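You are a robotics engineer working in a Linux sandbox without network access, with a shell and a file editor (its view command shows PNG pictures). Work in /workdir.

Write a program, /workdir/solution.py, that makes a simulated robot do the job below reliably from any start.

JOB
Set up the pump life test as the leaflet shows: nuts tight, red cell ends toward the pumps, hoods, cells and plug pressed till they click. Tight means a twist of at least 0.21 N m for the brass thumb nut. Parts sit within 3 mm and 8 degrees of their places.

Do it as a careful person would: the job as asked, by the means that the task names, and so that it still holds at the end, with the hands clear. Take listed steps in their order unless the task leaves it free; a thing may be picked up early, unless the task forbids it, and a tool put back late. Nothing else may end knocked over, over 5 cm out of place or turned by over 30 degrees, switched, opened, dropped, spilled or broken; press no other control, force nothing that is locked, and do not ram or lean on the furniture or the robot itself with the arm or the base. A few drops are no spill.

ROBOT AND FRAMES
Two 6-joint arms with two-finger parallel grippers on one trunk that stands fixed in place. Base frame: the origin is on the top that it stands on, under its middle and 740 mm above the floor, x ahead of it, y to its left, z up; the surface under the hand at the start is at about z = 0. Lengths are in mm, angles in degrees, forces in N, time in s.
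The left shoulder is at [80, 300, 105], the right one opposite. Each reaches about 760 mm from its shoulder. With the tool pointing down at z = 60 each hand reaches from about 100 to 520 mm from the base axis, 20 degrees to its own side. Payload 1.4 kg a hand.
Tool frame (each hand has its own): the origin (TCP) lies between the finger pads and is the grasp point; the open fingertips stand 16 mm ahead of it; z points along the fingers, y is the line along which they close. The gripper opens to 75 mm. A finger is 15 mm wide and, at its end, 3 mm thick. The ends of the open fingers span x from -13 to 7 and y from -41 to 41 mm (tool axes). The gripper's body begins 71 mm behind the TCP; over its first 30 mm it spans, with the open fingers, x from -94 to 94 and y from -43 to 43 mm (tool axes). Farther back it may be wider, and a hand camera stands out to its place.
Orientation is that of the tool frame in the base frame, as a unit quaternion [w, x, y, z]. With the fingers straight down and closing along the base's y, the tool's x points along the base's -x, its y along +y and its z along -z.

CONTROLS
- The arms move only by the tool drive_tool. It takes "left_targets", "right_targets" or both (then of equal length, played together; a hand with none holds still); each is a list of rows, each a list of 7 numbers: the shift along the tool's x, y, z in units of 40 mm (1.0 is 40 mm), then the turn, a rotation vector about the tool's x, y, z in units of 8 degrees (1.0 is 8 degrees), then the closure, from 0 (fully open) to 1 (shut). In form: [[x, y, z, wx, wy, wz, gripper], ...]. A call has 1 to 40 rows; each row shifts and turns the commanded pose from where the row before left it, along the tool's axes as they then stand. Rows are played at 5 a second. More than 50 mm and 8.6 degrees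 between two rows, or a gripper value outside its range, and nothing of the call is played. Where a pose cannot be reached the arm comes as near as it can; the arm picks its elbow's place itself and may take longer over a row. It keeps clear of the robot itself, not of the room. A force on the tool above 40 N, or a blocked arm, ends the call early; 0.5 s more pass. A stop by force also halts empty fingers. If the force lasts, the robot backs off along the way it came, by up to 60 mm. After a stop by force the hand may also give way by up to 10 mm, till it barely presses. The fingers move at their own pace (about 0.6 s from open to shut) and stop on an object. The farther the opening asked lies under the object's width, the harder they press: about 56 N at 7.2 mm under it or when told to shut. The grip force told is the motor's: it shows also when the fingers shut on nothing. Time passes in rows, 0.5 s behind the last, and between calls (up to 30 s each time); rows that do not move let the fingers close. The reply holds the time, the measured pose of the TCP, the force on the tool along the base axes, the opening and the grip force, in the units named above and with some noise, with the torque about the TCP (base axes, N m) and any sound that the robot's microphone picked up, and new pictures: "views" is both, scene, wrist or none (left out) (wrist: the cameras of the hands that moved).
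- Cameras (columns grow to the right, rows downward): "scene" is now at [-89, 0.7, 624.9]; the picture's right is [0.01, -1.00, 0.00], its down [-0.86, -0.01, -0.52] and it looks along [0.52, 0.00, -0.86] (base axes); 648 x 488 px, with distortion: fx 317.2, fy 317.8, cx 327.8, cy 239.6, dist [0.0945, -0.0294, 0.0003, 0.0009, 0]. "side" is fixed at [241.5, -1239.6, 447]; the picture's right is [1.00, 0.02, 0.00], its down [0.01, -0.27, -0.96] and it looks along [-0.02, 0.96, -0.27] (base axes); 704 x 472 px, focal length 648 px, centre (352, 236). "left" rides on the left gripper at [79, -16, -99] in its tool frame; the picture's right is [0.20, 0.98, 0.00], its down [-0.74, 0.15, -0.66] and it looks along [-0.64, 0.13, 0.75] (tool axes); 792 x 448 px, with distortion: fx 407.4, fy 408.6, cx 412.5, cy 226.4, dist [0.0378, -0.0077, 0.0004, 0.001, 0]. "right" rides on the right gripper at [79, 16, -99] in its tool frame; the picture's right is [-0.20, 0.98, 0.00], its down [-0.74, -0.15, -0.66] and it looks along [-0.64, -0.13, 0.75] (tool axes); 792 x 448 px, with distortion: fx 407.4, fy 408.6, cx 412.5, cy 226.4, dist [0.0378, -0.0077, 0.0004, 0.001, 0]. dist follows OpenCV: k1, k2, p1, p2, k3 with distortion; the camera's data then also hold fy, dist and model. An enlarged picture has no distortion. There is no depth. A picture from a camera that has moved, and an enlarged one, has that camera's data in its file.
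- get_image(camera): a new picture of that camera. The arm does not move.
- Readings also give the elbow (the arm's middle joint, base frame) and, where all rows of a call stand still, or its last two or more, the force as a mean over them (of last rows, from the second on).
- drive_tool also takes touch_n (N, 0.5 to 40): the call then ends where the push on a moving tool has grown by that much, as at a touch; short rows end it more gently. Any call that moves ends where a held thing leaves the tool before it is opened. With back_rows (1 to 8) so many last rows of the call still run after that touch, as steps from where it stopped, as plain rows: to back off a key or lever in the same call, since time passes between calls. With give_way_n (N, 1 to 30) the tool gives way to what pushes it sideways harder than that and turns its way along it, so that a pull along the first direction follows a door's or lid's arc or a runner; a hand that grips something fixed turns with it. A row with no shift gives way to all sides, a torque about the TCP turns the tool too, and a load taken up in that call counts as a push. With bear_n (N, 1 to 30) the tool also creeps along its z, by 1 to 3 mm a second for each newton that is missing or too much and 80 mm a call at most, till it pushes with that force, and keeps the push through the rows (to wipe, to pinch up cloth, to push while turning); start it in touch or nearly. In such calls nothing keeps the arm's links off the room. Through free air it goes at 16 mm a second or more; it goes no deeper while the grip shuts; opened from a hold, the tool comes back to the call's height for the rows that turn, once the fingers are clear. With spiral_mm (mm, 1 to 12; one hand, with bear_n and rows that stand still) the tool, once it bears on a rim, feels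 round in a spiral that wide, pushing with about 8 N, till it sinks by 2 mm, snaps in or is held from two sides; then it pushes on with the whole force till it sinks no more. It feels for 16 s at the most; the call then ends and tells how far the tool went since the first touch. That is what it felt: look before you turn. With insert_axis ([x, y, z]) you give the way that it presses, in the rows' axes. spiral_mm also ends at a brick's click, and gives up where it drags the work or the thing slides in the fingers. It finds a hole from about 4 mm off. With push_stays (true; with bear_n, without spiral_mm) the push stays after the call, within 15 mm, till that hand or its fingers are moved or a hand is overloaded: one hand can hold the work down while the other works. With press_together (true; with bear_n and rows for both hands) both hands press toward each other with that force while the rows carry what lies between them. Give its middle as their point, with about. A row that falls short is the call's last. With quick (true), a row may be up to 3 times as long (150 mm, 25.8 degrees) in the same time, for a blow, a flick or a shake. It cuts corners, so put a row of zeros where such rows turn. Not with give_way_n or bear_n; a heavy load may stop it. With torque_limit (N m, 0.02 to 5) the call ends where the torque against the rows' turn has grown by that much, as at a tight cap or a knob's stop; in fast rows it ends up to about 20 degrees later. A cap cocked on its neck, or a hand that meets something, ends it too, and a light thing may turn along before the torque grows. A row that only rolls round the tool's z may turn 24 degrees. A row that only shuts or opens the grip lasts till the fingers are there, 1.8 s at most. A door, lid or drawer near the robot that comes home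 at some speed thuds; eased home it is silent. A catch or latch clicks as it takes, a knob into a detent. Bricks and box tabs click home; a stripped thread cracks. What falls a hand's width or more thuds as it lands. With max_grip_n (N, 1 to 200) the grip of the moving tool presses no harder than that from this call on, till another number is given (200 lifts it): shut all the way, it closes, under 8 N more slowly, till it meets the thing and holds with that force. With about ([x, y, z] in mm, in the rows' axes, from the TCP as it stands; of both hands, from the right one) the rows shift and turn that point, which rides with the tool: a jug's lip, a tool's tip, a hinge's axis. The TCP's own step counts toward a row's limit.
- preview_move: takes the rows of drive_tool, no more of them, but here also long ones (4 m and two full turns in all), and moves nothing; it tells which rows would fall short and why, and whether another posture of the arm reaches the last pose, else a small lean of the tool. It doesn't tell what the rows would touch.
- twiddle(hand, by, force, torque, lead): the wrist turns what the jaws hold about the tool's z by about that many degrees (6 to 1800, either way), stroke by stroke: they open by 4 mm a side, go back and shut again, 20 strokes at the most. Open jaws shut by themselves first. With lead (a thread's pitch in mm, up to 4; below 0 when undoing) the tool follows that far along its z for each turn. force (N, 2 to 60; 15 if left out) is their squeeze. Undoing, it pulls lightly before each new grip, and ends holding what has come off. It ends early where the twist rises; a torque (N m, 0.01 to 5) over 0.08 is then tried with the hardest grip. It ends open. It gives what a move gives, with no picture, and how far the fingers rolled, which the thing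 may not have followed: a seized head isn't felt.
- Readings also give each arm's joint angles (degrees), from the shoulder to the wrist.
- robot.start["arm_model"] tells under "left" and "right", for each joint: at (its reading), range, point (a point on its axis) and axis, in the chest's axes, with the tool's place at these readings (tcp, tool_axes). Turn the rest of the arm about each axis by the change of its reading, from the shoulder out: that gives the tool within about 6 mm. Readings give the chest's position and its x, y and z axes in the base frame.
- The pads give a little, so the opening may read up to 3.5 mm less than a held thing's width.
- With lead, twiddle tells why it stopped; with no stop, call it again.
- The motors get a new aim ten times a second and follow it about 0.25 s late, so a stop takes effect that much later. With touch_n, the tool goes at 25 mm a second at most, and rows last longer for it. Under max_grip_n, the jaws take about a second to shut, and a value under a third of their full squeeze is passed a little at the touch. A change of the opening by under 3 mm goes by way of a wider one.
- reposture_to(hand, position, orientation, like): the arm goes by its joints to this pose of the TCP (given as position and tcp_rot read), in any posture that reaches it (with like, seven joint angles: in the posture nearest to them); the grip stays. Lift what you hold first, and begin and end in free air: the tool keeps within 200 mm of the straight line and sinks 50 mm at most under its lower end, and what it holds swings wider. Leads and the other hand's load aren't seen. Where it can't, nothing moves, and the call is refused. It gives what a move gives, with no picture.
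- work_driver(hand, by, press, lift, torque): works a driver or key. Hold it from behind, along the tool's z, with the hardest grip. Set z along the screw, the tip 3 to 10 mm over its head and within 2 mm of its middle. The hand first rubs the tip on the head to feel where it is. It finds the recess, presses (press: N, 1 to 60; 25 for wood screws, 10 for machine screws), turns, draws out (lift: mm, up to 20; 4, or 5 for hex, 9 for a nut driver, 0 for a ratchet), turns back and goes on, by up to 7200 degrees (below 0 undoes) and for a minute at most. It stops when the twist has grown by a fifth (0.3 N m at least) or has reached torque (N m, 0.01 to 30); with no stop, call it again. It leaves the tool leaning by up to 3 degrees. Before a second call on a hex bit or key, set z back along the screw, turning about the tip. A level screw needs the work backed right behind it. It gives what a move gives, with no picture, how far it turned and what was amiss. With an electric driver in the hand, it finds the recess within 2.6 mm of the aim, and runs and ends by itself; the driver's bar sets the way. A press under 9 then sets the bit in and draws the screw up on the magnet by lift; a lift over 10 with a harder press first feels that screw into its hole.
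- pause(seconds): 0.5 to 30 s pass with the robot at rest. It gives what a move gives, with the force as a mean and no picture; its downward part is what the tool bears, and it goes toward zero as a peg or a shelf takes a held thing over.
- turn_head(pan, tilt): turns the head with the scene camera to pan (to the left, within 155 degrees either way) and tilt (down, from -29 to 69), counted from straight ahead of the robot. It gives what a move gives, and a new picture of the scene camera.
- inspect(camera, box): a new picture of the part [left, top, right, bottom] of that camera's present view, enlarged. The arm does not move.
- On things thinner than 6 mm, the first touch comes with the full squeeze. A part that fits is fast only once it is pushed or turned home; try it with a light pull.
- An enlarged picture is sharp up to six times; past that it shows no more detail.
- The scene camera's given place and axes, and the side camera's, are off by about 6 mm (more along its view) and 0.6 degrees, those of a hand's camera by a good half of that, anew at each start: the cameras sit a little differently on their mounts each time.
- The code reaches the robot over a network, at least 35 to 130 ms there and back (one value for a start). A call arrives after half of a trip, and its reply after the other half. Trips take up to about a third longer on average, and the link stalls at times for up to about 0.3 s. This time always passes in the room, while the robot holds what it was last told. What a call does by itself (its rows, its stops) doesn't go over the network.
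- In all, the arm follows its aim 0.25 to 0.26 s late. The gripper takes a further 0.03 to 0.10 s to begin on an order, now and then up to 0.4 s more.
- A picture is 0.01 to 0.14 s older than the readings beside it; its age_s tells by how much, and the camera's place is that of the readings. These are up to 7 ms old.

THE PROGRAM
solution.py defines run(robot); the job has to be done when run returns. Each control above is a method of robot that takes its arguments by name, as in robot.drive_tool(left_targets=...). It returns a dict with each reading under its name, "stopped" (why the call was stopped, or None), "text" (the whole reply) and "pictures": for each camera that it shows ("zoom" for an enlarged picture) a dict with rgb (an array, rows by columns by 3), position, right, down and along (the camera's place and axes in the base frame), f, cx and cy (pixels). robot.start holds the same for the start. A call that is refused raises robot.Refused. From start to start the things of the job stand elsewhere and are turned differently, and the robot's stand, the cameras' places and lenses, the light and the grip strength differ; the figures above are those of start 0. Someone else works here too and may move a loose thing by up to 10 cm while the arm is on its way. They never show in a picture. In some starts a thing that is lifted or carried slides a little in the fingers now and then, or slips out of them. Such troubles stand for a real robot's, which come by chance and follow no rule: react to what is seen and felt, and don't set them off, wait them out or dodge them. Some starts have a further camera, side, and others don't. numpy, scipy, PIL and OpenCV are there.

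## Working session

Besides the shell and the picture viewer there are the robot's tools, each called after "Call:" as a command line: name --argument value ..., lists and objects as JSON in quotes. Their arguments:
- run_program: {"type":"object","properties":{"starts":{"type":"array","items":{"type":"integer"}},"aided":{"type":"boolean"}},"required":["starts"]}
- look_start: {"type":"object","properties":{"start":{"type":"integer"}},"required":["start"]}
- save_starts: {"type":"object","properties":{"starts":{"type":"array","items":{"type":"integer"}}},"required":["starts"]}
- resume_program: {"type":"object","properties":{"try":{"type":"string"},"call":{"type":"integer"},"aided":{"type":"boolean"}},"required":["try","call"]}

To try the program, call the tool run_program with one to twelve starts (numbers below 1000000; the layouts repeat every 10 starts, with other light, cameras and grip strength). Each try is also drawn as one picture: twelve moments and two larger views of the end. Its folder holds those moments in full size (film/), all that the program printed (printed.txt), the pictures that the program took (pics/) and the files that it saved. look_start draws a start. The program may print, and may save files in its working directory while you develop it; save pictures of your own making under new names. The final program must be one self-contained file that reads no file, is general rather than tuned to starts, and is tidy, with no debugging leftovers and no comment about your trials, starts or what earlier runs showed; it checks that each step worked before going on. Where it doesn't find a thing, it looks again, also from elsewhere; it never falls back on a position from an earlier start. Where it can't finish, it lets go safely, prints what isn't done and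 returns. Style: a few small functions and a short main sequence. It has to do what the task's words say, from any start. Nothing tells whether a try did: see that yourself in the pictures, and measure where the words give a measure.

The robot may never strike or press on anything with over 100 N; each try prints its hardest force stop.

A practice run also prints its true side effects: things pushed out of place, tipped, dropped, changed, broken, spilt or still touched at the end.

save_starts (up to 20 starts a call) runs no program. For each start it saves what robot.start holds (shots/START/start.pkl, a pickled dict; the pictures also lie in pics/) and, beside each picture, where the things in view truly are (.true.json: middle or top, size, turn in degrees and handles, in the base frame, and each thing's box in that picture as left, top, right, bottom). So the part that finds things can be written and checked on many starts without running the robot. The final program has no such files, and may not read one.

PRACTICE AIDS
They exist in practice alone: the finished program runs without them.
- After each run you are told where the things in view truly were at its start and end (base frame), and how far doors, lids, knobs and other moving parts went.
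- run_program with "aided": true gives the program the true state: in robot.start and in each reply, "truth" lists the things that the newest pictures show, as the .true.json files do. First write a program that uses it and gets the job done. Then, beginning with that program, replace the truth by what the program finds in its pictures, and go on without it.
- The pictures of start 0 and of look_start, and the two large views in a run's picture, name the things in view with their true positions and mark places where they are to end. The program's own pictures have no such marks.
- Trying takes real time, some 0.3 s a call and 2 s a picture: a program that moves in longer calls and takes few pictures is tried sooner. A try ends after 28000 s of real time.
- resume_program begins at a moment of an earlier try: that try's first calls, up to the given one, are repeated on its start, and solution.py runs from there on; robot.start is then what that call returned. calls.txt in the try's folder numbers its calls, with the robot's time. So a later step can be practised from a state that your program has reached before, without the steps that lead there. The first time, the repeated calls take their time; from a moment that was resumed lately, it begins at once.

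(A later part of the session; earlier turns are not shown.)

```bash
cd /workdir && cat src/f_bench.py src/g_plan.py
```

```text
# ---------------------------------------------------------------- the bench

def blobs(view, mask, height, least, most):
    """The patches of a mask with an area in that range, as level poses with x along their length."""
    mask = cv2.morphologyEx(mask.astype(np.uint8) * view.valid, cv2.MORPH_OPEN, np.ones((2, 2), np.uint8))
    _, labels, stats, middles = cv2.connectedComponentsWithStats(mask)
    depths = apply(inv(view.pose), view.at_height(middles, height))[:, 2]
    areas = stats[:, cv2.CC_STAT_AREA] * (depths / view.f) ** 2
    for label in np.flatnonzero((depths > 0) & (least < areas) & (areas < most)):
        points = view.at_height(np.argwhere(labels == label)[:, ::-1], height)
        length = np.linalg.eigh(np.cov(points[:, :2].T))[1][:, 1]
        yield pose(points.mean(0), turn(UP * bearing(length)))


def fit_part(view, kind, guess, doubt, blockers=(), depth=0.05):
    """Fit an upright part that is within doubt mm of a guess, and within depth mm of its height."""
    reach = doubt * view.f / norm(view.pose[:3, 3] - guess[:3, 3])
    return Fit(view, guess, kind.pieces, [doubt, doubt, depth, 0.05, 0.05, 0.05 if kind.round else 5], reach, blockers)


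def sightings(view, kind):
    """Fits of the parts of a kind that rest in view."""
    height, least, most = kind.patch
    guesses = []
    for mask in kind.masks(*cv2.split(view.rgb)):
        for blob in blobs(view, mask, kind.rests[0] + height, least, most):
            if all(norm(blob[:2, 3] - guess[:2, 3]) > 4 for guess in guesses):
                guesses += [spun(level(blob, kind.rests[0]), yaw) for yaw in ((0, 180) if kind is CELL else [0])]
    fits = [fit_part(view, kind, guess, 14) for guess in guesses]
    return [fit for fit in fits if fit.support > 0.67]


def stray_sightings(view, kind, solids, known):
    """Fits of parts of a kind that lie anyhow among the solids, but for those at the known poses."""
    height, least, most = kind.patch
    if kind.round:
        attitudes = [np.eye(3), DOWN, *[turn(UP * yaw) @ turn([0, 90, 0]) for yaw in range(0, 360, 30)]]
    else:
        attitudes = [turn(UP * yaw) @ turn([0, dip, 0]) for yaw in (0, 180) for dip in (-15, 0, 15)]
    fits, seen = [], []
    for mask, floor in itertools.product(kind.masks(*cv2.split(view.rgb)), (20, 60, 105)):
        for blob in blobs(view, mask, floor, least / 3, most * 1.5):
            place = blob[:3, 3]
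            support = distances(np.array([[*place, 10]]), solids)[0]
            if -16 < support < 25 and all(norm(place - other) > 8 for other in seen):
                seen.append(place)
                reach = 16 * view.f / norm(view.pose[:3, 3] - place)
                guesses = [raised(blob, -5) @ pose(axes=axes) @ pose(-UP * height) for axes in attitudes]
                fits += [Fit(view, guess, kind.pieces, [12, 12, 8, 10, 10, 12], reach, solids) for guess in guesses]
    fits = [fit for fit in fits if fit.support > 0.6 and lies_free(kind, fit.pose, solids, 12)
            and fit.count > max(20, 0.45 * len(outline(view, fit.pose, kind.pieces)[0]))
            and all(view.apart(kind.middle(fit.pose), kind.middle(frame)) > 7 for frame in known)]
    return sorted(fits, key=lambda fit: -fit.support ** 2 * fit.count)


def lies_free(kind, frame, solids, gap):
    """Whether a part at that pose would be within a gap of the table or the solids, and not sunk in them."""
    points = apply(frame, np.r_[kind.bulk, (kind.bulk + kind.bulk.mean(0)) / 2])
    return -3.5 < distances(np.c_[points, np.zeros(len(points))], solids).min() < gap


def colour_balance(fits):
    """Gains that make the fixture's plate a medium grey."""
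    spots = box((-50, -30, -10, 70), (-100, -50, 0, 50, 100), [12])
    seen = []
    for fit in fits:
        points = apply(fit.pose, spots)
        pixels = fit.view.project(points)
        free = fit.view.shows(pixels)
        for frame, pieces in [(fit.pose, FIXTURE), *fit.view.blockers]:
            free &= ~hidden(fit.view.pose[:3, 3], points, frame, pieces)
        seen += list(fit.view.colours(pixels[None])[0][free])
    return 120 / np.median(seen, 0)


class Bench:
    """What stands where on the table, and the head camera that watches it."""

    def __init__(self, robot):
        self.robot = robot
        self.overview = View(robot.start["pictures"]["scene"])
        self.balance, self.correction = 1.0, np.eye(4)
        self.fixture = None
        self.assembly = list(FIXTURE)  # with the parts that are seated on it
        self.parts = []  # the loose ones
        self.trays = []
        self.last_held = []  # the place over which a hand last had a part
        self.open_seats = {kind: list(kind.seats) for kind in KINDS}

    def solids(self, without=None):
        return [(pose(), ROBOT), *self.trays, *self.things(without)]

    def things(self, without=None):
        return [(self.fixture, [LEAFLET, *self.assembly]),
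                *[(part.pose, part.kind.pieces) for part in self.parts if part is not without]]

    def loose(self, kind):
        return [part for part in self.parts if part.kind is kind]

    def known(self, kind):
        """The poses of the seated and the loose parts of a kind."""
        filled = kind.seats[:len(kind.seats) - len(self.open_seats[kind])]
        return [self.fixture @ seat for seat in filled] + [part.pose for part in self.loose(kind)]

    def lacks(self, kind):
        return len(self.loose(kind)) < len(self.open_seats[kind])

    def next_seat(self, kind):
        return self.fixture @ self.open_seats[kind][0]

    def fit_in_seat(self, view, kind):
        fit = fit_part(view, kind, self.next_seat(kind), 1, self.things(), depth=5)
        note("SEATED", kind.name, fit.support, change_to(fit.pose, self.next_seat(kind)), fit.count)  #DEV
        return fit

    def fill_seat(self, kind):
        seat = self.open_seats[kind].pop(0)
        self.assembly += [Piece(apply(seat, piece.points), piece.cue, piece.faces is not None) for piece in kind.pieces]

    def look(self, middle, radius):
        """An enlarged picture of the head camera round a point."""
        pixels = self.overview.project(apply(inv(self.correction), lathe([(radius, 0)]) + middle))
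        low, high = np.maximum(pixels.min(0), 0), np.minimum(pixels.max(0), self.overview.size)
        reply = self.robot.inspect(camera="scene", box=[int(v) for v in (*low, *high)])
        view = View(reply["pictures"]["zoom"], self.balance)
        view.pose = self.correction @ view.stated
        note_view(view, self)  #DEV
        return view

    def fit_fixture(self, view):
        """The best match of the fixture to any four red terminals in a row."""
        reds = np.array([blob[:3, 3] for blob in blobs(view, PLUG.masks(*cv2.split(view.rgb))[0], 26, 120, 700)])
        fits = []
        for left, right in itertools.permutations(reds, 2):
            four = np.linspace(left, right, 4)
            if (left[1] > right[1] and abs(norm(left - right) - 150) < 12
                    and norm(four[:, None] - reds, axis=2).min(1).max() < 6):
                guess = pose(four.mean(0), turn(UP * (bearing(left - right) - 90))) @ pose([5, 0, -26])
                fits.append(Fit(view, guess, FIXTURE, [15, 15, 15, 1.5, 1.5, 2], 15))
        return max((fit for fit in fits if fit.support > 0.45), key=lambda fit: fit.support, default=None)

    def find_fixture(self):
        """Find the fixture, and by it the error in the head camera's place."""
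        for pan in (0, 10, -10):
            if pan:
                self.overview = View(self.robot.turn_head(pan=pan, tilt=56)["pictures"]["scene"])
            rough = self.fit_fixture(self.look([300, 10 * pan, 0], 270))
            fit = rough and self.fit_fixture(self.look(rough.pose[:3, 3], 170))
            if fit:
                self.fixture = level(fit.pose)
                self.correction = self.fixture @ inv(fit.pose)
                self.balance = colour_balance([fit])
                note("fixture", fit.support, change_to(fit.pose, np.eye(4)), self.balance)  #DEV
                return
        raise Failed("the fixture was not found")

    def survey(self):
        """Find the upright loose parts anew. Gives the pictures."""
        views = [self.look(middle, 260) for middle in ([400, 0, 0], [290, 200, 0], [290, -200, 0])]
        self.parts = []
        self.enter(views)
        return views

    def note_trays(self):
        """Remember the trays under the parts, which stand square to the fixture."""
        self.trays = [(pose(level(part.pose)[:3, 3], self.fixture[:3, :3]), part.kind.tray)
                      for part in self.parts if part.kind.tray]

    def enter(self, views):
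        """Add the loose parts in these pictures that are not yet known."""
        for kind in KINDS:
            fits = [fit for view in views if self.open_seats[kind] for fit in sightings(view, kind)]
            for fit in sorted(fits, key=lambda fit: -fit.count * fit.support):
                middle = np.r_[fit.pose[:2, 3], 0, 0] + [[0, 0, 6, 0], [0, 0, fit.pose[2, 3] + 3, 0]]
                if distances(middle, [(pose(), ROBOT), *self.things()], -50).min() > 4:
                    self.parts.append(Part(kind, level(fit.pose, kind.rests[0])))
        note("parts", [(p.kind.name, *p.pose[:2, 3].round().astype(int).tolist()) for p in self.parts])  #DEV

    def refind(self, view, part, doubt):
        """Correct a part's pose by a close picture of it."""
        kind, others = part.kind, self.things(part)
        if part.stray:
            fit = Fit(view, part.pose, kind.pieces, [1.5, 1.5, 0.5, 1, 1, 2], 15, others + self.trays)
        else:
            ray = part.pose[:3, 3] - self.overview.pose[:3, 3]
            axes = np.c_[np.diag([1, 1, 0.3, 0.05, 0.05, 3]), np.r_[ray / norm(ray) * doubt, 0, 0, 0]]
            rough = Fit(view, part.pose, kind.pieces, axes @ axes.T, 2.7 * doubt, others).pose
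            height = min(kind.rests, key=lambda rest: abs(rest - rough[2, 3]))
            guess = level(pose(view.at_height(view.project(rough[:3, 3]), height), rough[:3, :3]), height)
            fit = fit_part(view, kind, guess, 3, others)
        note("refind", kind.name, fit.support, fit.count, "moved", change_to(fit.pose, part.pose), "z", (fit.pose if part.stray else rough)[2, 3])  #DEV
        if fit.support < 0.38 or fit.count < 15:
            raise Failed(f"the {kind.name} is no longer where it was")
        part.pose = fit.pose


# ---------------------------------------------------------------- planning

HOVER = 8  # the gap left under the fingers or the load before they go down


@dataclass
class Move:
    """An arm takes a part with a grasp and brings it to a goal."""
    cost: float
    arm: Arm = None
    part: Part = None
    grasp: np.ndarray = None
    goal: np.ndarray = None
    final: bool = True  # whether the goal is the part's seat


def cheapest(moves):
    return min(moves, key=lambda move: move.cost, default=Move(np.inf))


def headroom(kind):
    """How far above its grasp the open hand is clear of a part."""
    return kind.height - kind.tips + HOVER


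def best_move(arm, part, start, goal, leans, depth):
    """The easiest way for an arm to bring a part from start to goal in one grasp."""
    kind, solids = part.kind, arm.bench.solids(part)
    yaws = np.arange(-180, 180, 15 if kind.round else 180)
    best = Move(np.inf)
    for rank, lean in enumerate(leans):
        if best.cost < 1 + rank / 2:
            break
        grasps = [kind.grasp(yaw, lean) for yaw in yaws]
        taking = arm.strain([start @ grasp for grasp in grasps], headroom(kind), kind.width + 8, solids)
        if np.isinf(taking.min()):
            continue
        leaving = arm.strain([goal @ grasp for grasp in grasps], depth + HOVER, kind.width + 5, solids)
        while True:
            first, second = [np.argmin(taking + leaving)] * 2 if kind is CELL else (taking.argmin(), leaving.argmin())
            cost = taking[first] + leaving[second] + rank / 2
            if cost >= best.cost:
                break
            if not arm.may_reach(start @ grasps[first], headroom(kind)):
                taking[first] = np.inf
            elif not arm.may_reach(goal @ grasps[second], depth + HOVER):
                leaving[second] = np.inf
            else:
                best = Move(cost, arm, part, grasps[first], spun(goal, yaws[second] - yaws[first]))
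    return best


def free_spots(bench, part, radius=35):
    """Places on the table, the roomiest first, where a part can be put down to be gripped anew."""
    grid = box(range(120, 330, 15), range(-300, 301, 15), [8])
    room = distances(np.c_[grid, np.full(len(grid), radius)], bench.solids(part), -100)
    spots = []
    for index in np.argsort(norm(grid - [220, 0, 0], axis=1) / 30 - room):
        if room[index] > 0 and all(norm(grid[index] - spot) > 90 for spot in spots):
            spots.append(grid[index])
    return spots[:6]


def rests_for(kind, grasp, spots, tilt):
    """The poses on these spots in which a part, held with that grasp, has that tilt."""
    axis = grasp[2, :3]
    upright = np.degrees(np.arctan2(-axis[0], -axis[2]))
    return [kind.resting(attitude(yaw, upright - np.copysign(tilt, upright)) @ grasp[:3, :3].T, spot)
            for spot in spots for yaw in range(-180, 180, 30)]


def usual_move(arms, parts):
    """The easiest move of an upright part to its seat, else to a spot from which it can get there."""
    bench, kind = arms[0].bench, parts[0].kind

    def to_seat(part, start):
        leans = kind.leans[:1] if kind.thread else kind.leans
        return cheapest(best_move(arm, part, start, bench.next_seat(kind), leans, kind.depth) for arm in arms)

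    best = cheapest(to_seat(part, part.pose) for part in parts)
    if best.cost < 5 or kind is BAR:
        return best
    for part in parts:
        for spot, yaw in itertools.product(free_spots(bench, part), range(0, 360, 360 if kind.round else 30)):
            rest = kind.resting(turn(UP * yaw), spot)
            onward = to_seat(part, rest).cost + 1
            if onward < best.cost:
                move = cheapest(best_move(arm, part, part.pose, rest, kind.leans, 10) for arm in arms)
                best = cheapest([best, replace(move, cost=move.cost + onward, final=False)])
    return best


def turning_moves(arm, part, start, tilt):
    """All moves by which an arm can bring a toppled part from start to rest at that tilt."""
    kind, bench = part.kind, arm.bench
    solids, spots = bench.solids(part), free_spots(bench, part, max(35, kind.height * 0.7))
    yaws = bearing(start[:3, 2]) + np.arange(0, 360, 30 if tilt_of(start) > 165 else 180)
    hands = [pose(apply(start, UP * along) - attitude(yaw, lean) @ PAD, attitude(yaw, lean))
             for yaw in yaws for lean in (0, 15, -15, 30, -30, 38, 46, -36) for along in np.arange(kind.tips + 5, 5, -12)]
    grasps = [inv(start) @ hand for hand in hands]
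    grasps = [grasp for grasp in grasps if abs(180 - tilt_of(grasp) - tilt) < 62]
    taking = arm.strain([start @ grasp for grasp in grasps], headroom(kind), kind.width + 8, solids)
    seats = [] if tilt or kind.thread else [spun(bench.next_seat(kind), yaw) for yaw in range(0, 360, 15)]
    for index in taking.argsort()[:min(8, np.isfinite(taking).sum())]:
        grasp = grasps[index]
        for goals, depth, final in ((seats, kind.depth, True), (rests_for(kind, grasp, spots, tilt), 10, False)):
            leaving = arm.strain([goal @ grasp for goal in goals], depth + HOVER, kind.width + 5, solids)
            yield from (Move(taking[index] + cost + 5 * (not final), arm, part, grasp, goal, final)
                        for goal, cost in zip(goals, leaving) if cost < np.inf)


def righting_move(arms, part, start, tilts=(0, 12, 90, 102, 180)):
    """The move that sets a toppled part up, else lays it so that further moves can."""
    for index, tilt in enumerate(tilts):
        moves = sorted((move for arm in arms for move in turning_moves(arm, part, start, tilt)),
                       key=lambda move: move.cost)
        for move in moves[:25]:
            if (move.arm.may_reach(start @ move.grasp, headroom(part.kind))
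                    and move.arm.may_reach(move.goal @ move.grasp, 10 + HOVER)
                    and (tilt < max(45, tilt_of(start) - 45)
                         or righting_move(arms, part, move.goal, tilts[:index // 2 * 2]).arm)):
                return move
    return Move(np.inf)


def next_move(arms, bench, kind):
    """The best move with a loose part of a kind. Fallen ones go first, unless they are hard to get at."""
    parts = bench.loose(kind)
    if not parts:
        raise Failed(f"no loose {kind.name} was found")
    waiting = [part for part in parts if not part.stray]
    for caution in (1.4, 0.4):
        for arm in arms:
            arm.caution = caution
        best = cheapest(righting_move(arms, part, part.pose) if kind.round and tilt_of(part.pose) > 25
                        else usual_move(arms, [part]) for part in parts if part.stray)
        if waiting and best.cost > 15:
            best = cheapest([best, usual_move(arms, waiting)])
        if best.arm:
            return best
    raise Failed(f"no {kind.name} can be gripped")
```

```bash
cd /workdir && cat src/c_vision.py src/d_kin.py src/dev_log.py; cat tools/build.py exp/h_drop.py tools/fails.sh
```

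```text
# ---------------------------------------------------------------- outline fitting

class View:
    """A picture without distortion and colour cast, and its camera's pose."""

    def __init__(self, picture, balance=1.0):
        self.f = picture["f"]
        self.centre = np.array([picture["cx"], picture["cy"]]) - 0.5
        rgb = (np.asarray(picture["rgb"]) * balance).astype(np.float32)
        self.size = np.array(rgb.shape[1::-1])
        self.valid = np.ones(rgb.shape[:2], np.uint8)
        if picture.get("dist") is not None:
            ideal = np.array([[self.f, 0, self.centre[0]], [0, self.f, self.centre[1]], [0, 0, 1]])
            lens = ideal.copy()
            lens[1, 1] = picture.get("fy", self.f)
            maps = cv2.initUndistortRectifyMap(lens, np.array(picture["dist"], float), None, ideal,
                                               rgb.shape[1::-1], cv2.CV_32FC1)
            rgb = cv2.remap(rgb, *maps, cv2.INTER_CUBIC, borderMode=cv2.BORDER_REPLICATE)
            self.valid = cv2.remap(self.valid, *maps, cv2.INTER_NEAREST)
        self.valid = cv2.erode(self.valid, np.ones((7, 7), np.uint8), borderValue=0)
        self.rgb = cv2.GaussianBlur(rgb, (0, 0), 0.7)
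        axes = np.array([picture["right"], picture["down"], picture["along"]]).T
        self.stated = pose(picture["position"], Rotation.from_matrix(axes).as_matrix())
        self.pose = self.stated
        self.blockers = []

    def project(self, points):
        local = apply(inv(self.pose), points)
        return local[..., :2] / np.maximum(local[..., 2:], 1.0) * self.f + self.centre

    def ray(self, pixels):
        flat = (np.asarray(pixels, float) - self.centre) / self.f
        return np.concatenate([flat, np.ones_like(flat[..., :1])], -1) @ self.pose[:3, :3].T

    def at_height(self, pixels, height):
        ray = self.ray(pixels)
        return self.pose[:3, 3] + ray * (height - self.pose[2, 3]) / ray[..., 2:]

    def apart(self, first, second):
        """How far a point lies off the line of sight to another."""
        sight = first - self.pose[:3, 3]
        return norm(np.cross(sight, second - first)) / norm(sight)

    def colours(self, pixels):
        return cv2.remap(self.rgb, pixels.astype(np.float32), None, cv2.INTER_LINEAR,
                         borderMode=cv2.BORDER_REPLICATE)

    def shows(self, pixels):
        columns, rows = np.clip(np.rint(pixels), 0, self.size - 1).astype(int).T
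        return self.valid[rows, columns].T > 0


def hidden(eye, points, frame, pieces):
    """Which points lie behind one of the solid pieces of a thing at that pose."""
    start, ends = apply(inv(frame), eye), apply(inv(frame), points)
    rays = ends - start
    lengths = norm(rays, axis=1)
    rays /= lengths[:, None]
    result = np.zeros(len(points), bool)
    for piece in pieces:
        if piece.faces is None:
            continue
        near = np.flatnonzero(norm(np.cross(rays, piece.middle - start), axis=1) < piece.radius)
        slope = rays[near] @ piece.faces[:, :3].T + 1e-12
        meets = -(piece.faces[:, :3] @ start + piece.faces[:, 3] + 0.15) / slope
        enters = np.where(slope < 0, meets, 0).max(1)
        leaves = np.where(slope > 0, meets, np.inf).min(1)
        result[near] |= enters < np.minimum(leaves, lengths[near])
    return result


def outline(view, frame, pieces, blockers=(), spacing=4.0):
    """Visible points on the pieces' outlines, with outward picture normals and colour cues."""
    rows = [np.zeros((0, 8))]
    for piece in pieces:
        corners = apply(frame, piece.points)
        if piece.cue is None or apply(inv(view.pose), corners)[:, 2].min() < 5:
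            continue
        pixels = view.project(corners)
        first = cv2.convexHull(pixels.astype(np.float32), returnPoints=False)[:, 0]
        second = np.roll(first, -1)
        sides = pixels[second] - pixels[first]
        lengths = norm(sides, axis=1) + 1e-9
        ends = np.cumsum(lengths)
        along = np.arange(spacing / 2, ends[-1], max(spacing, ends[-1] / 1500))
        side = np.searchsorted(ends, along)
        share = ((ends[side] - along) / lengths[side])[:, None]
        points = piece.points[first[side]] * share + piece.points[second[side]] * (1 - share)
        normals = (sides[:, ::-1] * [1, -1] / lengths[:, None])[side]
        rows.append(np.c_[points, normals, np.tile(piece.cue, (len(side), 1))])
    rows = np.concatenate(rows)
    rows = rows[view.shows(view.project(apply(frame, rows[:, :3])))]
    points = apply(frame, rows[:, :3])
    covered = np.zeros(len(rows), bool)
    for place, solids in [(frame, pieces), *view.blockers, *blockers]:
        covered |= hidden(view.pose[:3, 3], points, place, solids)
    rows = rows[~covered]
    return rows[:, :3], rows[:, 3:5], rows[:, 5:]


def best_shift(view, pixels, normals, cues, reach):
    """The shift in the picture, within reach pixels, that lays an outline on the most edges."""
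    every = max(1, len(pixels) // 250)
    pixels, normals, cues = pixels[::every], normals[::every], cues[::every]
    stride = max(1.0, reach / 22)
    steps = np.arange(-(reach // stride), reach // stride + 1) * stride
    shifts = np.stack(np.meshgrid(steps, steps), -1).reshape(-1, 2)
    places, across = pixels + shifts[:, None], normals * max(1.5, stride)
    contrast = np.einsum("snc,nc->sn", view.colours(places - across) - view.colours(places + across), cues)
    scores = np.tanh(np.maximum(contrast, 0) / 20).mean(1)
    return shifts[np.argmax(scores * (1 - 0.1 * (norm(shifts, axis=1) / reach) ** 2))]


def nearest_edges(view, pixels, normals, cues, reach):
    """For each outline point the edge along its normal, and how distinct it is, from 0 to 1."""
    steps = np.arange(-reach - 2, reach + 2.1, 0.5)
    profile = np.einsum("nsc,nc->ns", view.colours(pixels[:, None] + normals[:, None] * steps[:, None]), cues)
    fall = -2 * gaussian_filter1d(profile, 1.2, axis=1, order=1)
    peaks = (fall >= np.roll(fall, 1, 1)) & (fall > np.roll(fall, -1, 1)) & (abs(steps) <= reach)
    merit = np.sqrt(np.maximum(fall, 0)) * peaks * np.exp(-0.5 * (steps / reach) ** 2)
    best = np.clip(merit.argmax(1), 1, len(steps) - 2)
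    before, at, after = (fall[np.arange(len(best)), best + k] for k in (-1, 0, 1))
    offset = steps[best] + 0.25 * np.clip((after - before) / (2 * at - before - after + 1e-9), -1, 1)
    distinct = np.clip((at - 1.5) / 6, 0, 1) * (merit.max(1) > 0)
    return pixels + normals * offset[:, None], distinct


class Fit:
    """The pose at which a thing's outline matches the picture.

    spread is how far the guess may be off: six deviations along and about the base axes, or their
    covariance. support is the share of the outline found, certainty the inverse covariance won.
    """

    def __init__(self, view, guess, pieces, spread, reach, blockers=()):
        spread = np.asarray(spread, float)
        self.prior = inv(spread if spread.ndim == 2 else np.diag(spread ** 2))
        self.view, self.guess, self.pose = view, guess, guess
        self.support, self.count, self.certainty = 0.0, 0, np.zeros((6, 6))
        for stage, width in enumerate((7, 5, 3, 2, 2) if reach > 12 else (4, 3, 2, 2)):
            points, normals, cues = outline(view, self.pose, pieces, blockers)
            if len(points) < 12:
                self.support = 0.0
                return
            pixels = view.project(apply(self.pose, points))
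            if stage == 0 and reach:
                pixels = pixels + best_shift(view, pixels, normals, cues, reach)
            self.adjust(points, normals, *nearest_edges(view, pixels, normals, cues, width), width / 4)

    def spread(self):
        """The covariance of the pose found, with that of the camera's place and of the range."""
        ray = np.r_[self.pose[:3, 3] - self.view.pose[:3, 3], 0, 0, 0]
        return inv(self.certainty + self.prior) + np.eye(6) * 0.1 + np.outer(ray, ray) * (norm(ray) / 4e4) ** 2

    def adjust(self, points, normals, edges, distinct, tolerance):
        def misses(frame):
            return ((self.view.project(apply(frame, points)) - edges) * normals).sum(1)

        for slack in (30, 3, 1, 1, 1):
            miss = misses(self.pose)
            slopes = np.stack([misses(nudged(self.pose, step)) - miss for step in np.eye(6) * 0.01], 1) * 100
            weights = distinct / (1 + (miss / (tolerance * slack * 1.5)) ** 2) ** 2
            self.certainty = slopes.T @ (slopes * weights[:, None])
            pull = slopes.T @ (weights * miss) + self.prior @ change_to(self.pose, self.guess)
            self.pose = nudged(self.pose, -np.linalg.solve(self.certainty + self.prior, pull))
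        found = (abs(misses(self.pose)) < 1.2) * np.minimum(3 * distinct, 1)
        self.support, self.count = found.mean(), found.sum()


# ---------------------------------------------------------------- kinematics

# Joints count from the upper arm upright, the forearm level and the fingers pointing down.
LIMITS = np.array([[-148, 148], [-88, 118], [-88, 85], [-178, -2], [-88, 88], [-118, 118]])
STIFFNESS = np.array([80, 80, 80, 10, 10, 10])  # N m per radian
BACKLASH = np.array([0.16, 0.03, 0.015, 0, 0.06, 0.03])
WRIST = np.array([-44, 0, -166.3])  # in the tool frame


def skeleton(joints):
    """Shoulder, elbow, wrist motor and tool pose, counted from the arm's foot."""
    heading = turn(UP * joints[0])
    upper, fore, wrist = (heading @ turn([0, pitch, 0]) for pitch in np.cumsum(joints[1:4]))
    shoulder = heading @ [20, 0, 105]
    elbow = shoulder + upper @ [0, 0, 264]
    centre = elbow + fore @ [245, 0, 60] + wrist @ [0, 0, -74]
    axes = wrist @ turn([joints[4], 0, 0]) @ turn(UP * joints[5]) @ DOWN
    return shoulder, elbow, centre + wrist @ [68, 0, 0], pose(centre - axes @ WRIST, axes)


def tool_pose(joints):
    return skeleton(joints)[3]


def joints_at(tool):
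    """Inverse of tool_pose. A pose beyond reach gives an elbow beyond its limit."""
    x, y, z = apply(tool, WRIST)
    heading = bearing((x, y))
    m = turn(-UP * heading) @ tool[:3, :3] @ DOWN
    pitch, sway, roll = np.arctan2(m[0, 2], m[2, 2]), -np.arcsin(m[1, 2]), np.arctan2(m[1, 0], m[1, 1])
    out, up = np.hypot(x, y) - 20 + 74 * np.sin(pitch), z - 105 + 74 * np.cos(pitch)
    upper, fore, span = 264, np.hypot(245, 60), np.hypot(out, up)
    bend = np.arccos(np.clip((span ** 2 - upper ** 2 - fore ** 2) / (2 * upper * fore), -1, 1))
    shoulder = np.arctan2(out, up) - np.arctan2(fore * np.sin(bend), upper + fore * np.cos(bend))
    elbow = bend - np.arctan2(245, 60) if span < upper + fore - 12 else -np.pi
    return np.r_[heading, np.degrees([shoulder, elbow, pitch - shoulder - elbow, sway, roll])]


def leeway(joints):
    return min((joints - LIMITS[:, 0]).min(), (LIMITS[:, 1] - joints).min())


def sag(joints):
    """How far the arm's own weight bends each joint beyond its reading."""
    shoulder, fore, pitch = np.radians(np.cumsum(joints[1:4]))
    sway = np.radians(joints[4])
    at_wrist = 0.15 * np.cos(pitch) - (1.02 + 0.51 * np.cos(sway)) * np.sin(pitch)
    at_elbow = at_wrist + 4.9 * np.cos(fore) + 1.4 * np.sin(fore)
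    return np.array([0, 0.04 * (at_elbow + 8.4 * np.sin(shoulder)), 0.04 * at_elbow, 0.55 * at_wrist,
                     -0.46 * np.cos(pitch) * np.sin(sway), 0])


def levers(joints, points):
    """How far points of the tool move for one degree of each joint."""
    here = apply(tool_pose(joints), points)
    return np.array([apply(tool_pose(joints + step), points) - here for step in np.eye(6) * 0.01]) * 100


def lead_for(joints, point, force):
    """How far the aim must lead the soft joints to exert a force at a point of the tool."""
    return np.degrees(np.degrees(levers(joints, point) / 1000) @ force / STIFFNESS)


class Calibration:
    """Where an arm truly is: errors of its foot, its camera's mount, its joint zeros and its sag."""

    USUAL = np.r_[15, 12, 2, 0.2, 1, 0.3, 5, 5, 5, 0.4, 0.4, 0.4, 1, 1, 1, 3, 3, 4, [0.25] * 6]

    def __init__(self, side):
        self.stand = pose([60, 300 * side, 0])
        axes = [[0.2028 * side, -0.7388, -0.6426], [0.9792, 0.153 * side, 0.1332 * side], [0, -0.6563, 0.7545]]
        self.bracket = pose([78.9, -16.4 * side, -100.15], Rotation.from_matrix(axes).as_matrix())
        self.adopt(np.zeros(24))

    def adopt(self, errors):
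        self.errors = errors
        self.foot, self.mount = nudged(self.stand, errors[:6]), nudged(self.bracket, errors[6:12])

    def bias(self, joints):
        return self.errors[12:18] + (1 + self.errors[18:]) * sag(joints)

    def tool(self, joints):
        return self.foot @ tool_pose(joints + self.bias(joints))

    def joints(self, tool):
        true = joints_at(inv(self.foot) @ tool)
        return true - self.bias(true - self.errors[12:18])

    def reading(self, view):
        """The joint readings that belong to a picture of the hand's camera."""
        return joints_at(inv(self.stand) @ view.stated @ inv(self.bracket))

    def solve(self, fixture, fits, fingers=None):
        """Fit the errors to sightings of the fixture and of the fingertips."""
        seen = [(fit.view.joints, inv(fit.view.pose) @ fit.pose,
                 np.linalg.cholesky(inv(4 * inv(fit.certainty) + np.diag([0.1] * 3 + [0.003] * 3))).T)
                for fit in fits]

        def misses(errors):
            self.adopt(errors)
            parts = [errors / self.USUAL]
            for joints, relative, weight in seen:
                miss = weight @ change_to(self.tool(joints) @ self.mount @ relative, fixture)
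                parts.append(miss / (1 + miss @ miss / 25) ** 0.25)
            if fingers:
                parts.append(4 * (self.mount @ inv(fingers.view.pose) @ fingers.pose)[:3, 3])
            return np.concatenate(parts)

        self.adopt(least_squares(misses, self.errors, x_scale=self.USUAL, max_nfev=25).x)


import pickle, time, traceback
np.set_printoptions(precision=2, suppress=True, linewidth=250)
_LOG = open('log.txt', 'w'); _VIEWS = open('views.pkl', 'wb'); _S = dict(calls=0, t=0, t0=time.time())
def note(*a):
    print('[%d %.0fs %.0fr]' % (_S['calls'], _S['t'], time.time() - _S['t0']), *[round(float(x), 2) if isinstance(x, (float, np.floating)) else x for x in a], file=_LOG, flush=True)
def note_reply(arm, r):
    _S['t'] = r.get('time_s', 0)
    extra = {k: v for k, v in r.items() if not k.startswith(('left_', 'right_', 'chest', 'head', 'time_s', 'text', 'pictures', 'arm_model', 'truth')) and 'joints allow' not in k and v is not None}
    if extra: note('   REPLY', extra, 'F', arm.force, 'M', arm.torque, 'gap', arm.gap)
    elif norm(arm.force) > 16: note('   force', arm.force)
_PENDING = []
def flush_views():
    for n, v, e in _PENDING: pickle.dump(dict(call=n, pose=v.pose, stated=v.stated, **e), _VIEWS)
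    _VIEWS.flush(); _PENDING.clear()
def note_view(view, o):
    flush_views(); b = getattr(o, 'bench', o); view.call = _S['calls']
    _PENDING.append((_S['calls'], view, dict(balance=o.balance, name=getattr(o, 'name', 'zoom'), gap=getattr(o, 'gap', None), mount=o.model.mount if hasattr(o, 'model') else None, fixture=getattr(b, 'fixture', None), seats={k.name: len(v) for k, v in b.open_seats.items()},
        hold=getattr(o, 'hold', None), load=o.load.kind.name if getattr(o, 'load', None) else None, parts=[(p.kind.name, p.pose) for p in getattr(b, 'parts', [])])))
class _Counting:
    def __init__(s, r): s._r = r; s.start = r.start; s.Refused = r.Refused
    def __getattr__(s, n):
        f = getattr(s._r, n)
        def g(**k):
            _S['calls'] += 1
            return f(**k)
        return g
_run = run
def run(robot):
    try: _run(_Counting(robot))
    except Exception: note('CRASH', traceback.format_exc())
    finally: flush_views(); note('END')
_STATES = {}
def checkpoint(arms, bench):
    ov = bench.overview
    _STATES[_S['calls']] = dict(ov=dict(f=ov.f, centre=ov.centre, size=ov.size, pose=ov.pose, stated=ov.stated), b={k: getattr(bench, k) for k in ('balance', 'correction', 'fixture', 'last_held')}, trays=[(p, len(t)) for p, t in bench.trays],
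        parts=[(p.kind.name, p.pose) for p in bench.parts], filled={k.name: len(k.seats) - len(bench.open_seats[k]) for k in KINDS},
        arms=[dict(errors=a.model.errors, a={k: getattr(a, k) for k in ('balance', 'drift', 'opening', 'aim', 'slack')}) for a in arms])
    pickle.dump(_STATES, open('states.pkl', 'wb'))
if 'STATE' in globals():
    _run0 = _run
    def _run(robot):
        st = dict(robot.start); st['pictures'] = dict(scene=dict(f=1, cx=1, cy=1, rgb=np.zeros((9, 9, 3), np.uint8), right=[1, 0, 0], down=[0, 1, 0], along=[0, 0, 1], position=[0, 0, 0]))
        if 'left_position' not in st: st.update({k: v for k, v in robot.pause(seconds=0.5).items() if k != 'pictures'})
        robot.start = st; _run0(robot)
    def prepare(robot, bench):
        import base64
        call, s = pickle.loads(base64.b64decode(STATE)); _S['calls'] += call
        vars(bench.overview).update(s['ov']); vars(bench).update(s['b']); K = {k.name: k for k in KINDS}
        bench.trays = [(p, PUMP.tray if n == 2 else BAR.tray) for p, n in s.get('trays', [(bench.fixture @ pose([160, 0, 0]), 3)] + [(bench.fixture @ pose([x, y, 0]), 2) for x in (80, 140) for y in (220, 280)])]
        for n, c in s['filled'].items():
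            for _ in range(c): bench.fill_seat(K[n])
        arms = [Arm(robot, bench, name) for name in ("left", "right")]
        for a, d in zip(arms, s['arms']): a.model.adopt(d['errors']); vars(a).update(d['a'])
        return arms
#!/usr/bin/env python3
import sys, glob, pickle, base64
# build.py [final] [extra.py ...] [code=...] [runs/NNN_startS:call]
args=sys.argv[1:]; final='final' in args
s=''.join(open(f).read() for f in sorted(glob.glob('/workdir/src/[a-z]_*.py')))
def extra(a):
    if a.endswith('.py'): return open(a).read()
    if a.startswith('runs/'):
        run,call=a.split(':'); S=pickle.load(open(run+'/states.pkl','rb'))
        return 'STATE = %r\n'%base64.b64encode(pickle.dumps((int(call),S[int(call)])))
    return a+'\n'
if final: s=''.join(l for l in s.splitlines(True) if '#DEV' not in l).rstrip()+'\n'
else: s+=''.join(map(extra,args))+open('/workdir/src/dev_log.py').read()
compile(s,'solution.py','exec'); open('/workdir/solution.py','w').write(s); print(len(s.splitlines()),'lines')
# test harness: lets go of parts in mid-carry.  DROPS = {kind: count}; LAST = the last kind to fit
_travel = Arm.travel; _dropped = set()
def travel(self, target):
    k = self.load and self.load.kind
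    key = k and (k.name, len(self.bench.open_seats[k]))
    if k and key not in _dropped and sum(n == k.name for n, _ in _dropped) < DROPS.get(k.name, 0) and effort(self.aim, target) > 2:
        rng = np.random.default_rng(int(abs(self.joints.sum()) * 1e4))
        _dropped.add(key); way = next(filter(self.allows, self.ways_to(target))); n = rng.integers(1, len(way))
        rows = self.rows(way[:n + 2]); R = rows[self.name + '_targets']
        for r in R[n:]: r[6] = 1 - (k.width + 3) / 75
        self.drift = np.eye(4); self.read(self.robot.drive_tool(**rows)); self.aim = self.joints
        note('DROP', k.name, n, len(way), (self.hand @ self.hold)[:3, 3])
        self.load = None; self.gap = k.width
        raise Failed('a part was let go for the test')
    _travel(self, target)
Arm.travel = travel
_fit_all = fit_all
def fit_all(kind, arms, bench):
    if KINDS.index(kind) <= [k.name for k in KINDS].index(LAST): _fit_all(kind, arms, bench)
for d in /workdir/runs/$1*; do echo "== ${d##*start} $(grep ALLDONE $d/log.txt)"; grep -E -A${2:-0} "FAILED|GIVEUP|CRASH" $d/log.txt | grep -v '^--' | sed -e "s/'fit_all', //; s/'carry_out', //; s/, approached as far as the arm can//; s/; the commanded pose is now the measured one//; s/'//g" | cut -c1-200 | awk '!/withdraw the/ || c++<2'; done
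```

```bash
cd /workdir && bash tools/fails.sh 020; grep -h DROP runs/020*/log.txt | head -40
```

```text
== 230 [801 1151s 980r] ALLDONE {'nut': 2, 'hood': 4, 'cell': 4, 'plug': 1}
[218 273s 277r] FAILED a part was let go for the test [seat, insert, line_up, reach, travel]
[507 696s 679r] FAILED a part was let go for the test [put_down, line_up, reach, travel]
[542 747s 717r] FAILED the pump is no longer where it was [take, refind]
[673 944s 852r] FAILED a part was let go for the test [seat, insert, line_up, reach, travel]
[754 1068s 929r] FAILED a part was let go for the test [seat, insert, line_up, reach, travel]
[764 1088s 942r] FAILED the right arm did not arrive [take, reach, travel, travel]
== 231 [569 789s 754r] ALLDONE {'nut': 2, 'hood': 4, 'cell': 4, 'plug': 1}
[265 315s 323r] FAILED a part was let go for the test [seat, insert, line_up, reach, travel]
[318 395s 401r] FAILED a part was let go for the test [seat, insert, line_up, reach, travel]
[371 475s 472r] FAILED a part was let go for the test [seat, insert, line_up, reach, travel]
[533 727s 707r] FAILED a part was let go for the test [seat, insert, line_up, reach, travel]
== 232 [966 1315s 1127r] ALLDONE {'bar': 1, 'nut': 2, 'hood': 4, 'cell': 4, 'plug': 1}
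[216 265s 271r] FAILED a part was let go for the test [seat, insert, line_up, reach, travel]
[313 410s 412r] FAILED a part was let go for the test [seat, insert, line_up, reach, travel]
[437 588s 567r] FAILED a part was let go for the test [seat, insert, line_up, reach, travel]
[722 1027s 920r] FAILED a part was let go for the test [seat, insert, line_up, reach, travel]
[761 1077s 954r] FAILED no bar can be gripped [next_move]
[795 1117s 983r] FAILED no bar can be gripped [next_move]
[829 1157s 1010r] FAILED no bar can be gripped [next_move]
[863 1196s 1038r] FAILED no bar can be gripped [next_move]
[897 1236s 1067r] FAILED no bar can be gripped [next_move]
[931 1276s 1098r] FAILED no bar can be gripped [next_move]
[965 1315s 1126r] FAILED no bar can be gripped [next_move]
[965 1315s 1126r] GIVEUP no bar can be gripped
== 233 [496 746s 719r] ALLDONE {'nut': 2, 'hood': 4, 'cell': 4, 'plug': 1}
[215 287s 295r] FAILED a part was let go for the test [seat, insert, line_up, reach, travel]
[288 411s 412r] FAILED a part was let go for the test [seat, insert, line_up, reach, travel]
[370 541s 521r] FAILED a part was let go for the test [seat, insert, line_up, reach, travel]
[459 682s 664r] FAILED a part was let go for the test [seat, insert, line_up, reach, travel]
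== 234 [816 947s 965r] ALLDONE {'pump': 3, 'bar': 1, 'nut': 2, 'hood': 4, 'cell': 4, 'plug': 1}
[245 294s 314r] FAILED a part was let go for the test [seat, insert, line_up, reach, travel]
[322 416s 428r] FAILED a part was let go for the test [seat, insert, line_up, reach, travel]
[573 740s 734r] FAILED something is in the way of the pump [put_down]
[598 742s 742r] FAILED withdraw the left arm has no free way
[623 742s 750r] FAILED withdraw the left arm has no free way
[644 789s 790r] FAILED the left arm did not arrive [search, <genexpr>, look_round, park, travel, travel]
[671 832s 831r] FAILED the left arm did not arrive [search, examine, look_round, park, travel, travel]
[706 862s 866r] FAILED the left arm did not arrive [search, examine, look_round, park, travel, travel]
[749 894s 902r] FAILED the left arm did not arrive [search, examine, look_round, park, travel, travel]
[788 936s 945r] FAILED the left arm did not arrive [search, examine, look_round, park, travel, travel]
[815 947s 964r] GIVEUP the left arm did not arrive
== 235 [748 1051s 958r] ALLDONE {'pump': 1, 'bar': 1, 'nut': 2, 'hood': 4, 'cell': 4, 'plug': 1}
[90 98s 104r] FAILED the socket is no longer where it was [take, refind]
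[238 299s 285r] FAILED a part was let go for the test [seat, insert, line_up, reach, travel]
[399 552s 525r] FAILED a part was let go for the test [seat, insert, line_up, reach, travel]
[560 796s 761r] FAILED a part was let go for the test [seat, insert, line_up, reach, travel]
[643 915s 851r] FAILED no pump can be gripped [next_move]
[669 949s 877r] FAILED no pump can be gripped [next_move]
[695 983s 904r] FAILED no pump can be gripped [next_move]
[721 1017s 931r] FAILED no pump can be gripped [next_move]
[747 1051s 955r] FAILED no pump can be gripped [next_move]
[747 1051s 955r] GIVEUP no pump can be gripped
== 236 [1222 1743s 1348r] ALLDONE {'bar': 1, 'nut': 2, 'hood': 4, 'cell': 4, 'plug': 1}
[221 281s 283r] FAILED a part was let go for the test [seat, insert, line_up, reach, travel]
[344 458s 456r] FAILED a part was let go for the test [seat, insert, line_up, reach, travel]
[407 556s 535r] FAILED the right arm cannot reach that far [put_down, let_go, glide]
[458 628s 600r] FAILED a part was let go for the test [seat, insert, line_up, reach, travel]
[663 942s 859r] FAILED a part was let go for the test [seat, insert, line_up, reach, travel]
[747 1066s 935r] FAILED no loose bar was found [next_move]
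[826 1179s 1002r] FAILED no loose bar was found [next_move]
[905 1292s 1073r] FAILED no loose bar was found [next_move]
[984 1405s 1144r] FAILED no loose bar was found [next_move]
[1063 1517s 1216r] FAILED no loose bar was found [next_move]
[1142 1630s 1283r] FAILED no loose bar was found [next_move]
[1221 1743s 1348r] FAILED no loose bar was found [next_move]
[1221 1743s 1348r] GIVEUP no loose bar was found
== 237 [676 963s 879r] ALLDONE {'nut': 2, 'hood': 4, 'cell': 4, 'plug': 1}
[230 291s 285r] FAILED a part was let go for the test [seat, insert, line_up, reach, travel]
[286 378s 366r] FAILED a part was let go for the test [seat, insert, line_up, reach, travel]
[537 746s 716r] FAILED a part was let go for the test [seat, insert, line_up, reach, travel]
[641 904s 841r] FAILED a part was let go for the test [seat, insert, line_up, reach, travel]
[218 273s 277r] DROP pump 4 16 [418.61 181.47 120.35]
[507 696s 679r] DROP pump 15 23 [148.85  12.53 212.22]
[673 944s 852r] DROP pump 3 16 [439.71 237.55 124.3 ]
[754 1068s 929r] DROP bar 5 8 [350.65   1.87 139.29]
[265 315s 323r] DROP pump 8 17 [365.09  98.75 134.82]
[318 395s 401r] DROP pump 1 9 [365.68 134.98  56.26]
[371 475s 472r] DROP pump 4 6 [302.29  65.38  46.38]
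[533 727s 707r] DROP bar 3 8 [370.69  32.77 145.77]
[216 265s 271r] DROP pump 13 16 [344.45 -79.9   59.73]
[313 410s 412r] DROP pump 3 16 [440.16 224.25 126.59]
[437 588s 567r] DROP pump 7 10 [341.4   19.44  65.24]
[722 1027s 920r] DROP bar 6 9 [345.56  -6.34 135.6 ]
[215 287s 295r] DROP pump 10 16 [377.48 -32.24 114.2 ]
[288 411s 412r] DROP pump 3 10 [387.72 104.83  53.3 ]
[370 541s 521r] DROP pump 13 14 [343.9   19.96  40.22]
[459 682s 664r] DROP bar 2 8 [455.21   3.44 145.47]
[245 294s 314r] DROP pump 10 11 [310.19 -29.41  46.92]
[322 416s 428r] DROP pump 4 13 [370.61 200.75  50.4 ]
[238 299s 285r] DROP pump 5 17 [422.23 206.01 134.64]
[399 552s 525r] DROP pump 14 16 [357.23  24.08  52.14]
[560 796s 761r] DROP pump 9 14 [359.77  76.8  122.92]
[221 281s 283r] DROP pump 15 16 [347.08 -77.32  39.83]
[344 458s 456r] DROP pump 4 10 [387.64  77.95  51.75]
[458 628s 600r] DROP pump 10 14 [350.34  18.22 105.11]
[663 942s 859r] DROP bar 6 8 [347.83  -3.9  122.31]
[230 291s 285r] DROP pump 10 15 [364.36 -56.7  112.52]
[286 378s 366r] DROP pump 8 10 [346.62 -28.69  47.48]
[537 746s 716r] DROP pump 12 14 [345.44  18.11  43.83]
[641 904s 841r] DROP bar 2 8 [450.96  -4.35 143.34]
```

```bash
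cd /workdir && grep -n -B8 -A3 "did not arrive" runs/020_start230/log.txt | cut -c1-260; cat exp/see.py
```

```text
595-[752 1066s 928r] glide [ 0.  0. 18.] miss [ 1.61 -0.93  0.76 -0.19 -0.27  0.03]
596-[754 1068s 929r] DROP bar 5 8 [350.65   1.87 139.29]
597-[754 1068s 929r] FAILED a part was let go for the test ['fit_all', 'carry_out', 'seat', 'insert', 'line_up', 'reach', 'travel']
598-[757 1072s 933r] travel [ 95. -20.  15.  -8.   0.   0.] rows 26 spare [13.2 30.  30. ]
599-[759 1080s 936r]   swing [ 95. -20.  15.  -8.   0.   0.] off [ 2.47  0.2  -1.44  0.86 -0.87 -2.06] F [-0.1  0.5 -0.1]
600-[762 1080s 939r] parts [('bar', 465, 3), ('nut', 138, -238), ('nut', 290, -347), ('hood', 170, -168), ('hood', 285, -190), ('hood', 230, -290), ('hood', 116, -132), ('cell', 447, -192), ('cell', 446, -238), ('cell', 447, -330), ('cell', 446, -284), ('plug'
601-[762 1080s 939r] MOVE bar right True 4.4 [465.25   2.6   14.  ] [346.6   1.5  80. ] lean 22.0
602-[763 1080s 939r] travel [ 32.88  55.23 -50.45 -13.23  20.53  65.04] rows 30 spare [ 1.   30.   13.33]
603:[764 1088s 942r] FAILED the right arm did not arrive ['fit_all', 'carry_out', 'take', 'reach', 'travel', 'travel']
604-[765 1088s 942r] travel [-95. -20.  15.  -8.   0.   0.] rows 30 spare [ 1.   13.33 30.  ]
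605-[767 1096s 945r]   swing [-95. -20.  15.  -8.   0.   0.] off [-0.09  0.57 -0.18 -0.15  0.02  0.19] F [-0.5 -0.5 -0.5]
606-[770 1096s 949r] parts [('bar', 465, 3), ('nut', 138, -238), ('nut', 290, -347), ('hood', 170, -168), ('hood', 285, -190), ('hood', 230, -290), ('hood', 116, -132), ('cell', 447, -192), ('cell', 446, -238), ('cell', 447, -330), ('cell', 446, -284), ('plug'
exec(open('/workdir/exp/off.py').read())
# see.py run lo hi [x0 y0 x1 y1 scale cols]
run=sys.argv[1]; lo,hi=int(sys.argv[2]),int(sys.argv[3]); a=[float(x) for x in sys.argv[4:]] or [0,0,792,448,.83,3]
x0,y0,x1,y1=map(int,a[:4])
ims=[label(cv2.resize(np.clip(view_of(r).rgb[y0:y1,x0:x1,::-1],0,255).astype(np.uint8),None,fx=a[4],fy=a[4],interpolation=cv2.INTER_CUBIC),f"{r['call']} {r['name']}") for r in records('runs/'+run) if lo<=r['call']<=hi]
mont(ims,int(a[5]),'tmp/see.png'); print(len(ims))
```

```bash
cd /workdir && ls runs/020_start230; sed -n 758,768p runs/020_start230/calls.txt | cut -c1-400; grep -n "swing \[-95" runs/020_start230/log.txt | cut -c1-200; grep -n "swing \[ 95" runs/020_start230/log.txt | cut -c1-200
```

```text
calls.txt
film
film.png
log.txt
pics
printed.txt
solution.py
states.pkl
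views.pkl
758 1077.6 s drive_tool
759 1079.6 s drive_tool
760 1079.6 s inspect
761 1079.7 s inspect
762 1079.8 s inspect
763 1081.1 s preview_move
764 1087.7 s drive_tool
765 1087.8 s preview_move
766 1094.4 s drive_tool
767 1096.3 s drive_tool
768 1096.4 s inspect
24:[77 83s 89r]   swing [-95. -20.  15.  -8.   0.   0.] off [ 0.08  0.07  0.39 -0.06 -0.01  0.19] F [-1.1 -1.1  0.6]
183:[237 308s 313r]   swing [-95. -20.  15.  -8.   0.   0.] off [ 0.18  0.09  0.06 -0.24  0.13 -0.17] F [ 0.4 -0.9  1. ]
249:[337 435s 435r]   swing [-95. -20.  15.  -8.   0.   0.] off [ 0.31  0.08  0.02 -0.2  -0.21 -0.1 ] F [ 0.4 -0.3 -0.3]
295:[389 522s 509r]   swing [-95. -20.  15.  -8.   0.   0.] off [ 0.13  0.33 -0.48  0.31 -0.11 -0.01] F [-0.7 -0.6  1.2]
332:[439 586s 561r]   swing [-95. -20.  15.  -8.   0.   0.] off [ 0.09  0.07  0.27 -0.02 -0.14 -0.3 ] F [ 0.7  0.5 -1.6]
356:[485 656s 630r]   swing [-95. -20.  15.  -8.   0.   0.] off [-0.28  0.25 -0.72  0.46 -0.01  0.39] F [-0.5  0.4  0.5]
396:[538 738s 711r]   swing [-95. -20.  15.  -8.   0.   0.] off [-0.33 -0.07  0.62 -0.31  0.06  0.27] F [-0.2  0.2 -1.9]
405:[547 759s 723r]   swing [-95. -20.  15.  -8.   0.   0.] off [-0.24  0.06  0.49 -0.31  0.18  0.  ] F [-0.6 -0.5  0.3]
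424:[573 791s 748r]   swing [-95. -20.  15.  -8.   0.   0.] off [-0.11  0.04  0.34 -0.21  0.12  0.29] F [ 0.8  0.9 -1.5]
449:[597 834s 777r]   swing [-95. -20.  15.  -8.   0.   0.] off [ 0.7   0.3  -0.2  -0.05 -0.81 -0.67] F [0.1 0.2 0.2]
458:[611 856s 796r]   swing [-95. -20.  15.  -8.   0.   0.] off [-0.11  0.17 -0.14  0.04  0.02  0.13] F [ 0.1 -1.2  1.9]
605:[767 1096s 945r]   swing [-95. -20.  15.  -8.   0.   0.] off [-0.09  0.57 -0.18 -0.15  0.02  0.19] F [-0.5 -0.5 -0.5]
639:[800 1151s 979r]   swing [-95. -20.  15.  -8.   0.   0.] off [-0.02 -0.19 -1.07  0.33 -0.43  0.17] F [ 0.1 -0.2 -0.4]
13:[42 47s 58r]   swing [ 95. -20.  15.  -8.   0.   0.] off [ 0.04  0.01  0.86 -0.63  0.14 -0.24] F [ 0.4 -0.8 -0.7]
67:[116 132s 127r]   swing [ 95. -20.  15.  -8.   0.   0.] off [ 0.43  0.27  0.15 -0.26 -0.16 -0.35] F [-0.1 -0.7  0.6]
99:[147 174s 181r]   swing [ 95. -20.  15.  -8.   0.   0.] off [-0.31  0.08 -0.16  0.07  0.16  0.35] F [0.5 1.6 1.1]
131:[178 217s 222r]   swing [ 95. -20.  15.  -8.   0.   0.] off [-0.25 -0.01 -0.18  0.01  0.29  0.2 ] F [-0.2  0.   0.6]
158:[205 257s 261r]   swing [ 95. -20.  15.  -8.   0.   0.] off [-0.24 -0.16 -0.4   0.23  0.09 -0.04] F [-0.1  0.4  0.8]
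173:[223 282s 282r]   swing [ 95. -20.  15.  -8.   0.   0.] off [-2.37  0.81 -1.01  0.43  1.09  1.49] F [-0.5  0.7  0.6]
231:[302 389s 395r]   swing [ 95. -20.  15.  -8.   0.   0.] off [-0.34  0.23 -0.45  0.38  0.14  0.14] F [0.1 1.3 1.6]
255:[348 456s 455r]   swing [ 95. -20.  15.  -8.   0.   0.] off [-0.17 -0.05  0.65 -0.03  0.05  0.05] F [ 0.1 -0.1  0.3]
285:[375 502s 490r]   swing [ 95. -20.  15.  -8.   0.   0.] off [-0.16  0.75  0.45 -0.63 -0.27  0.09] F [-0.6  0.1  2. ]
326:[428 567s 547r]   swing [ 95. -20.  15.  -8.   0.   0.] off [ 0.12 -0.17  0.38 -0.04 -0.27 -0.2 ] F [-0.8  0.4  0.9]
338:[450 609s 575r]   swing [ 95. -20.  15.  -8.   0.   0.] off [ 0.32 -0.09 -0.16  0.18 -0.4  -0.3 ] F [-1.4  0.1  1.7]
362:[496 676s 654r]   swing [ 95. -20.  15.  -8.   0.   0.] off [ 0.05  0.07 -0.15  0.17 -0.18 -0.14] F [-1.   0.7 -0.2]
377:[512 707s 684r]   swing [ 95. -20.  15.  -8.   0.   0.] off [-1.88  1.26 -1.15 -0.53  0.6   0.56] F [0.7 1.2 1.1]
472:[630 880s 811r]   swing [ 95. -20.  15.  -8.   0.   0.] off [-0.13  0.02 -0.32  0.13  0.29  0.31] F [-0.4  0.3 -0.1]
503:[658 924s 838r]   swing [ 95. -20.  15.  -8.   0.   0.] off [ 0.71  0.61  0.2   0.04 -0.82 -0.49] F [0.5 0.5 0. ]
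519:[678 953s 856r]   swing [ 95. -20.  15.  -8.   0.   0.] off [-2.21  1.73 -1.87  0.38  0.39  1.16] F [-1.1  0.6  0.4]
549:[707 996s 885r]   swing [ 95. -20.  15.  -8.   0.   0.] off [ 0.49  0.59 -0.16 -0.02 -0.39 -0.23] F [-0.1  0.5  1.2]
579:[735 1039s 913r]   swing [ 95. -20.  15.  -8.   0.   0.] off [ 0.3   0.44 -0.01 -0.17 -0.55 -0.34] F [-0.7  1.3  1.2]
599:[759 1080s 936r]   swing [ 95. -20.  15.  -8.   0.   0.] off [ 2.47  0.2  -1.44  0.86 -0.87 -2.06] F [-0.1  0.5 -0.1]
```

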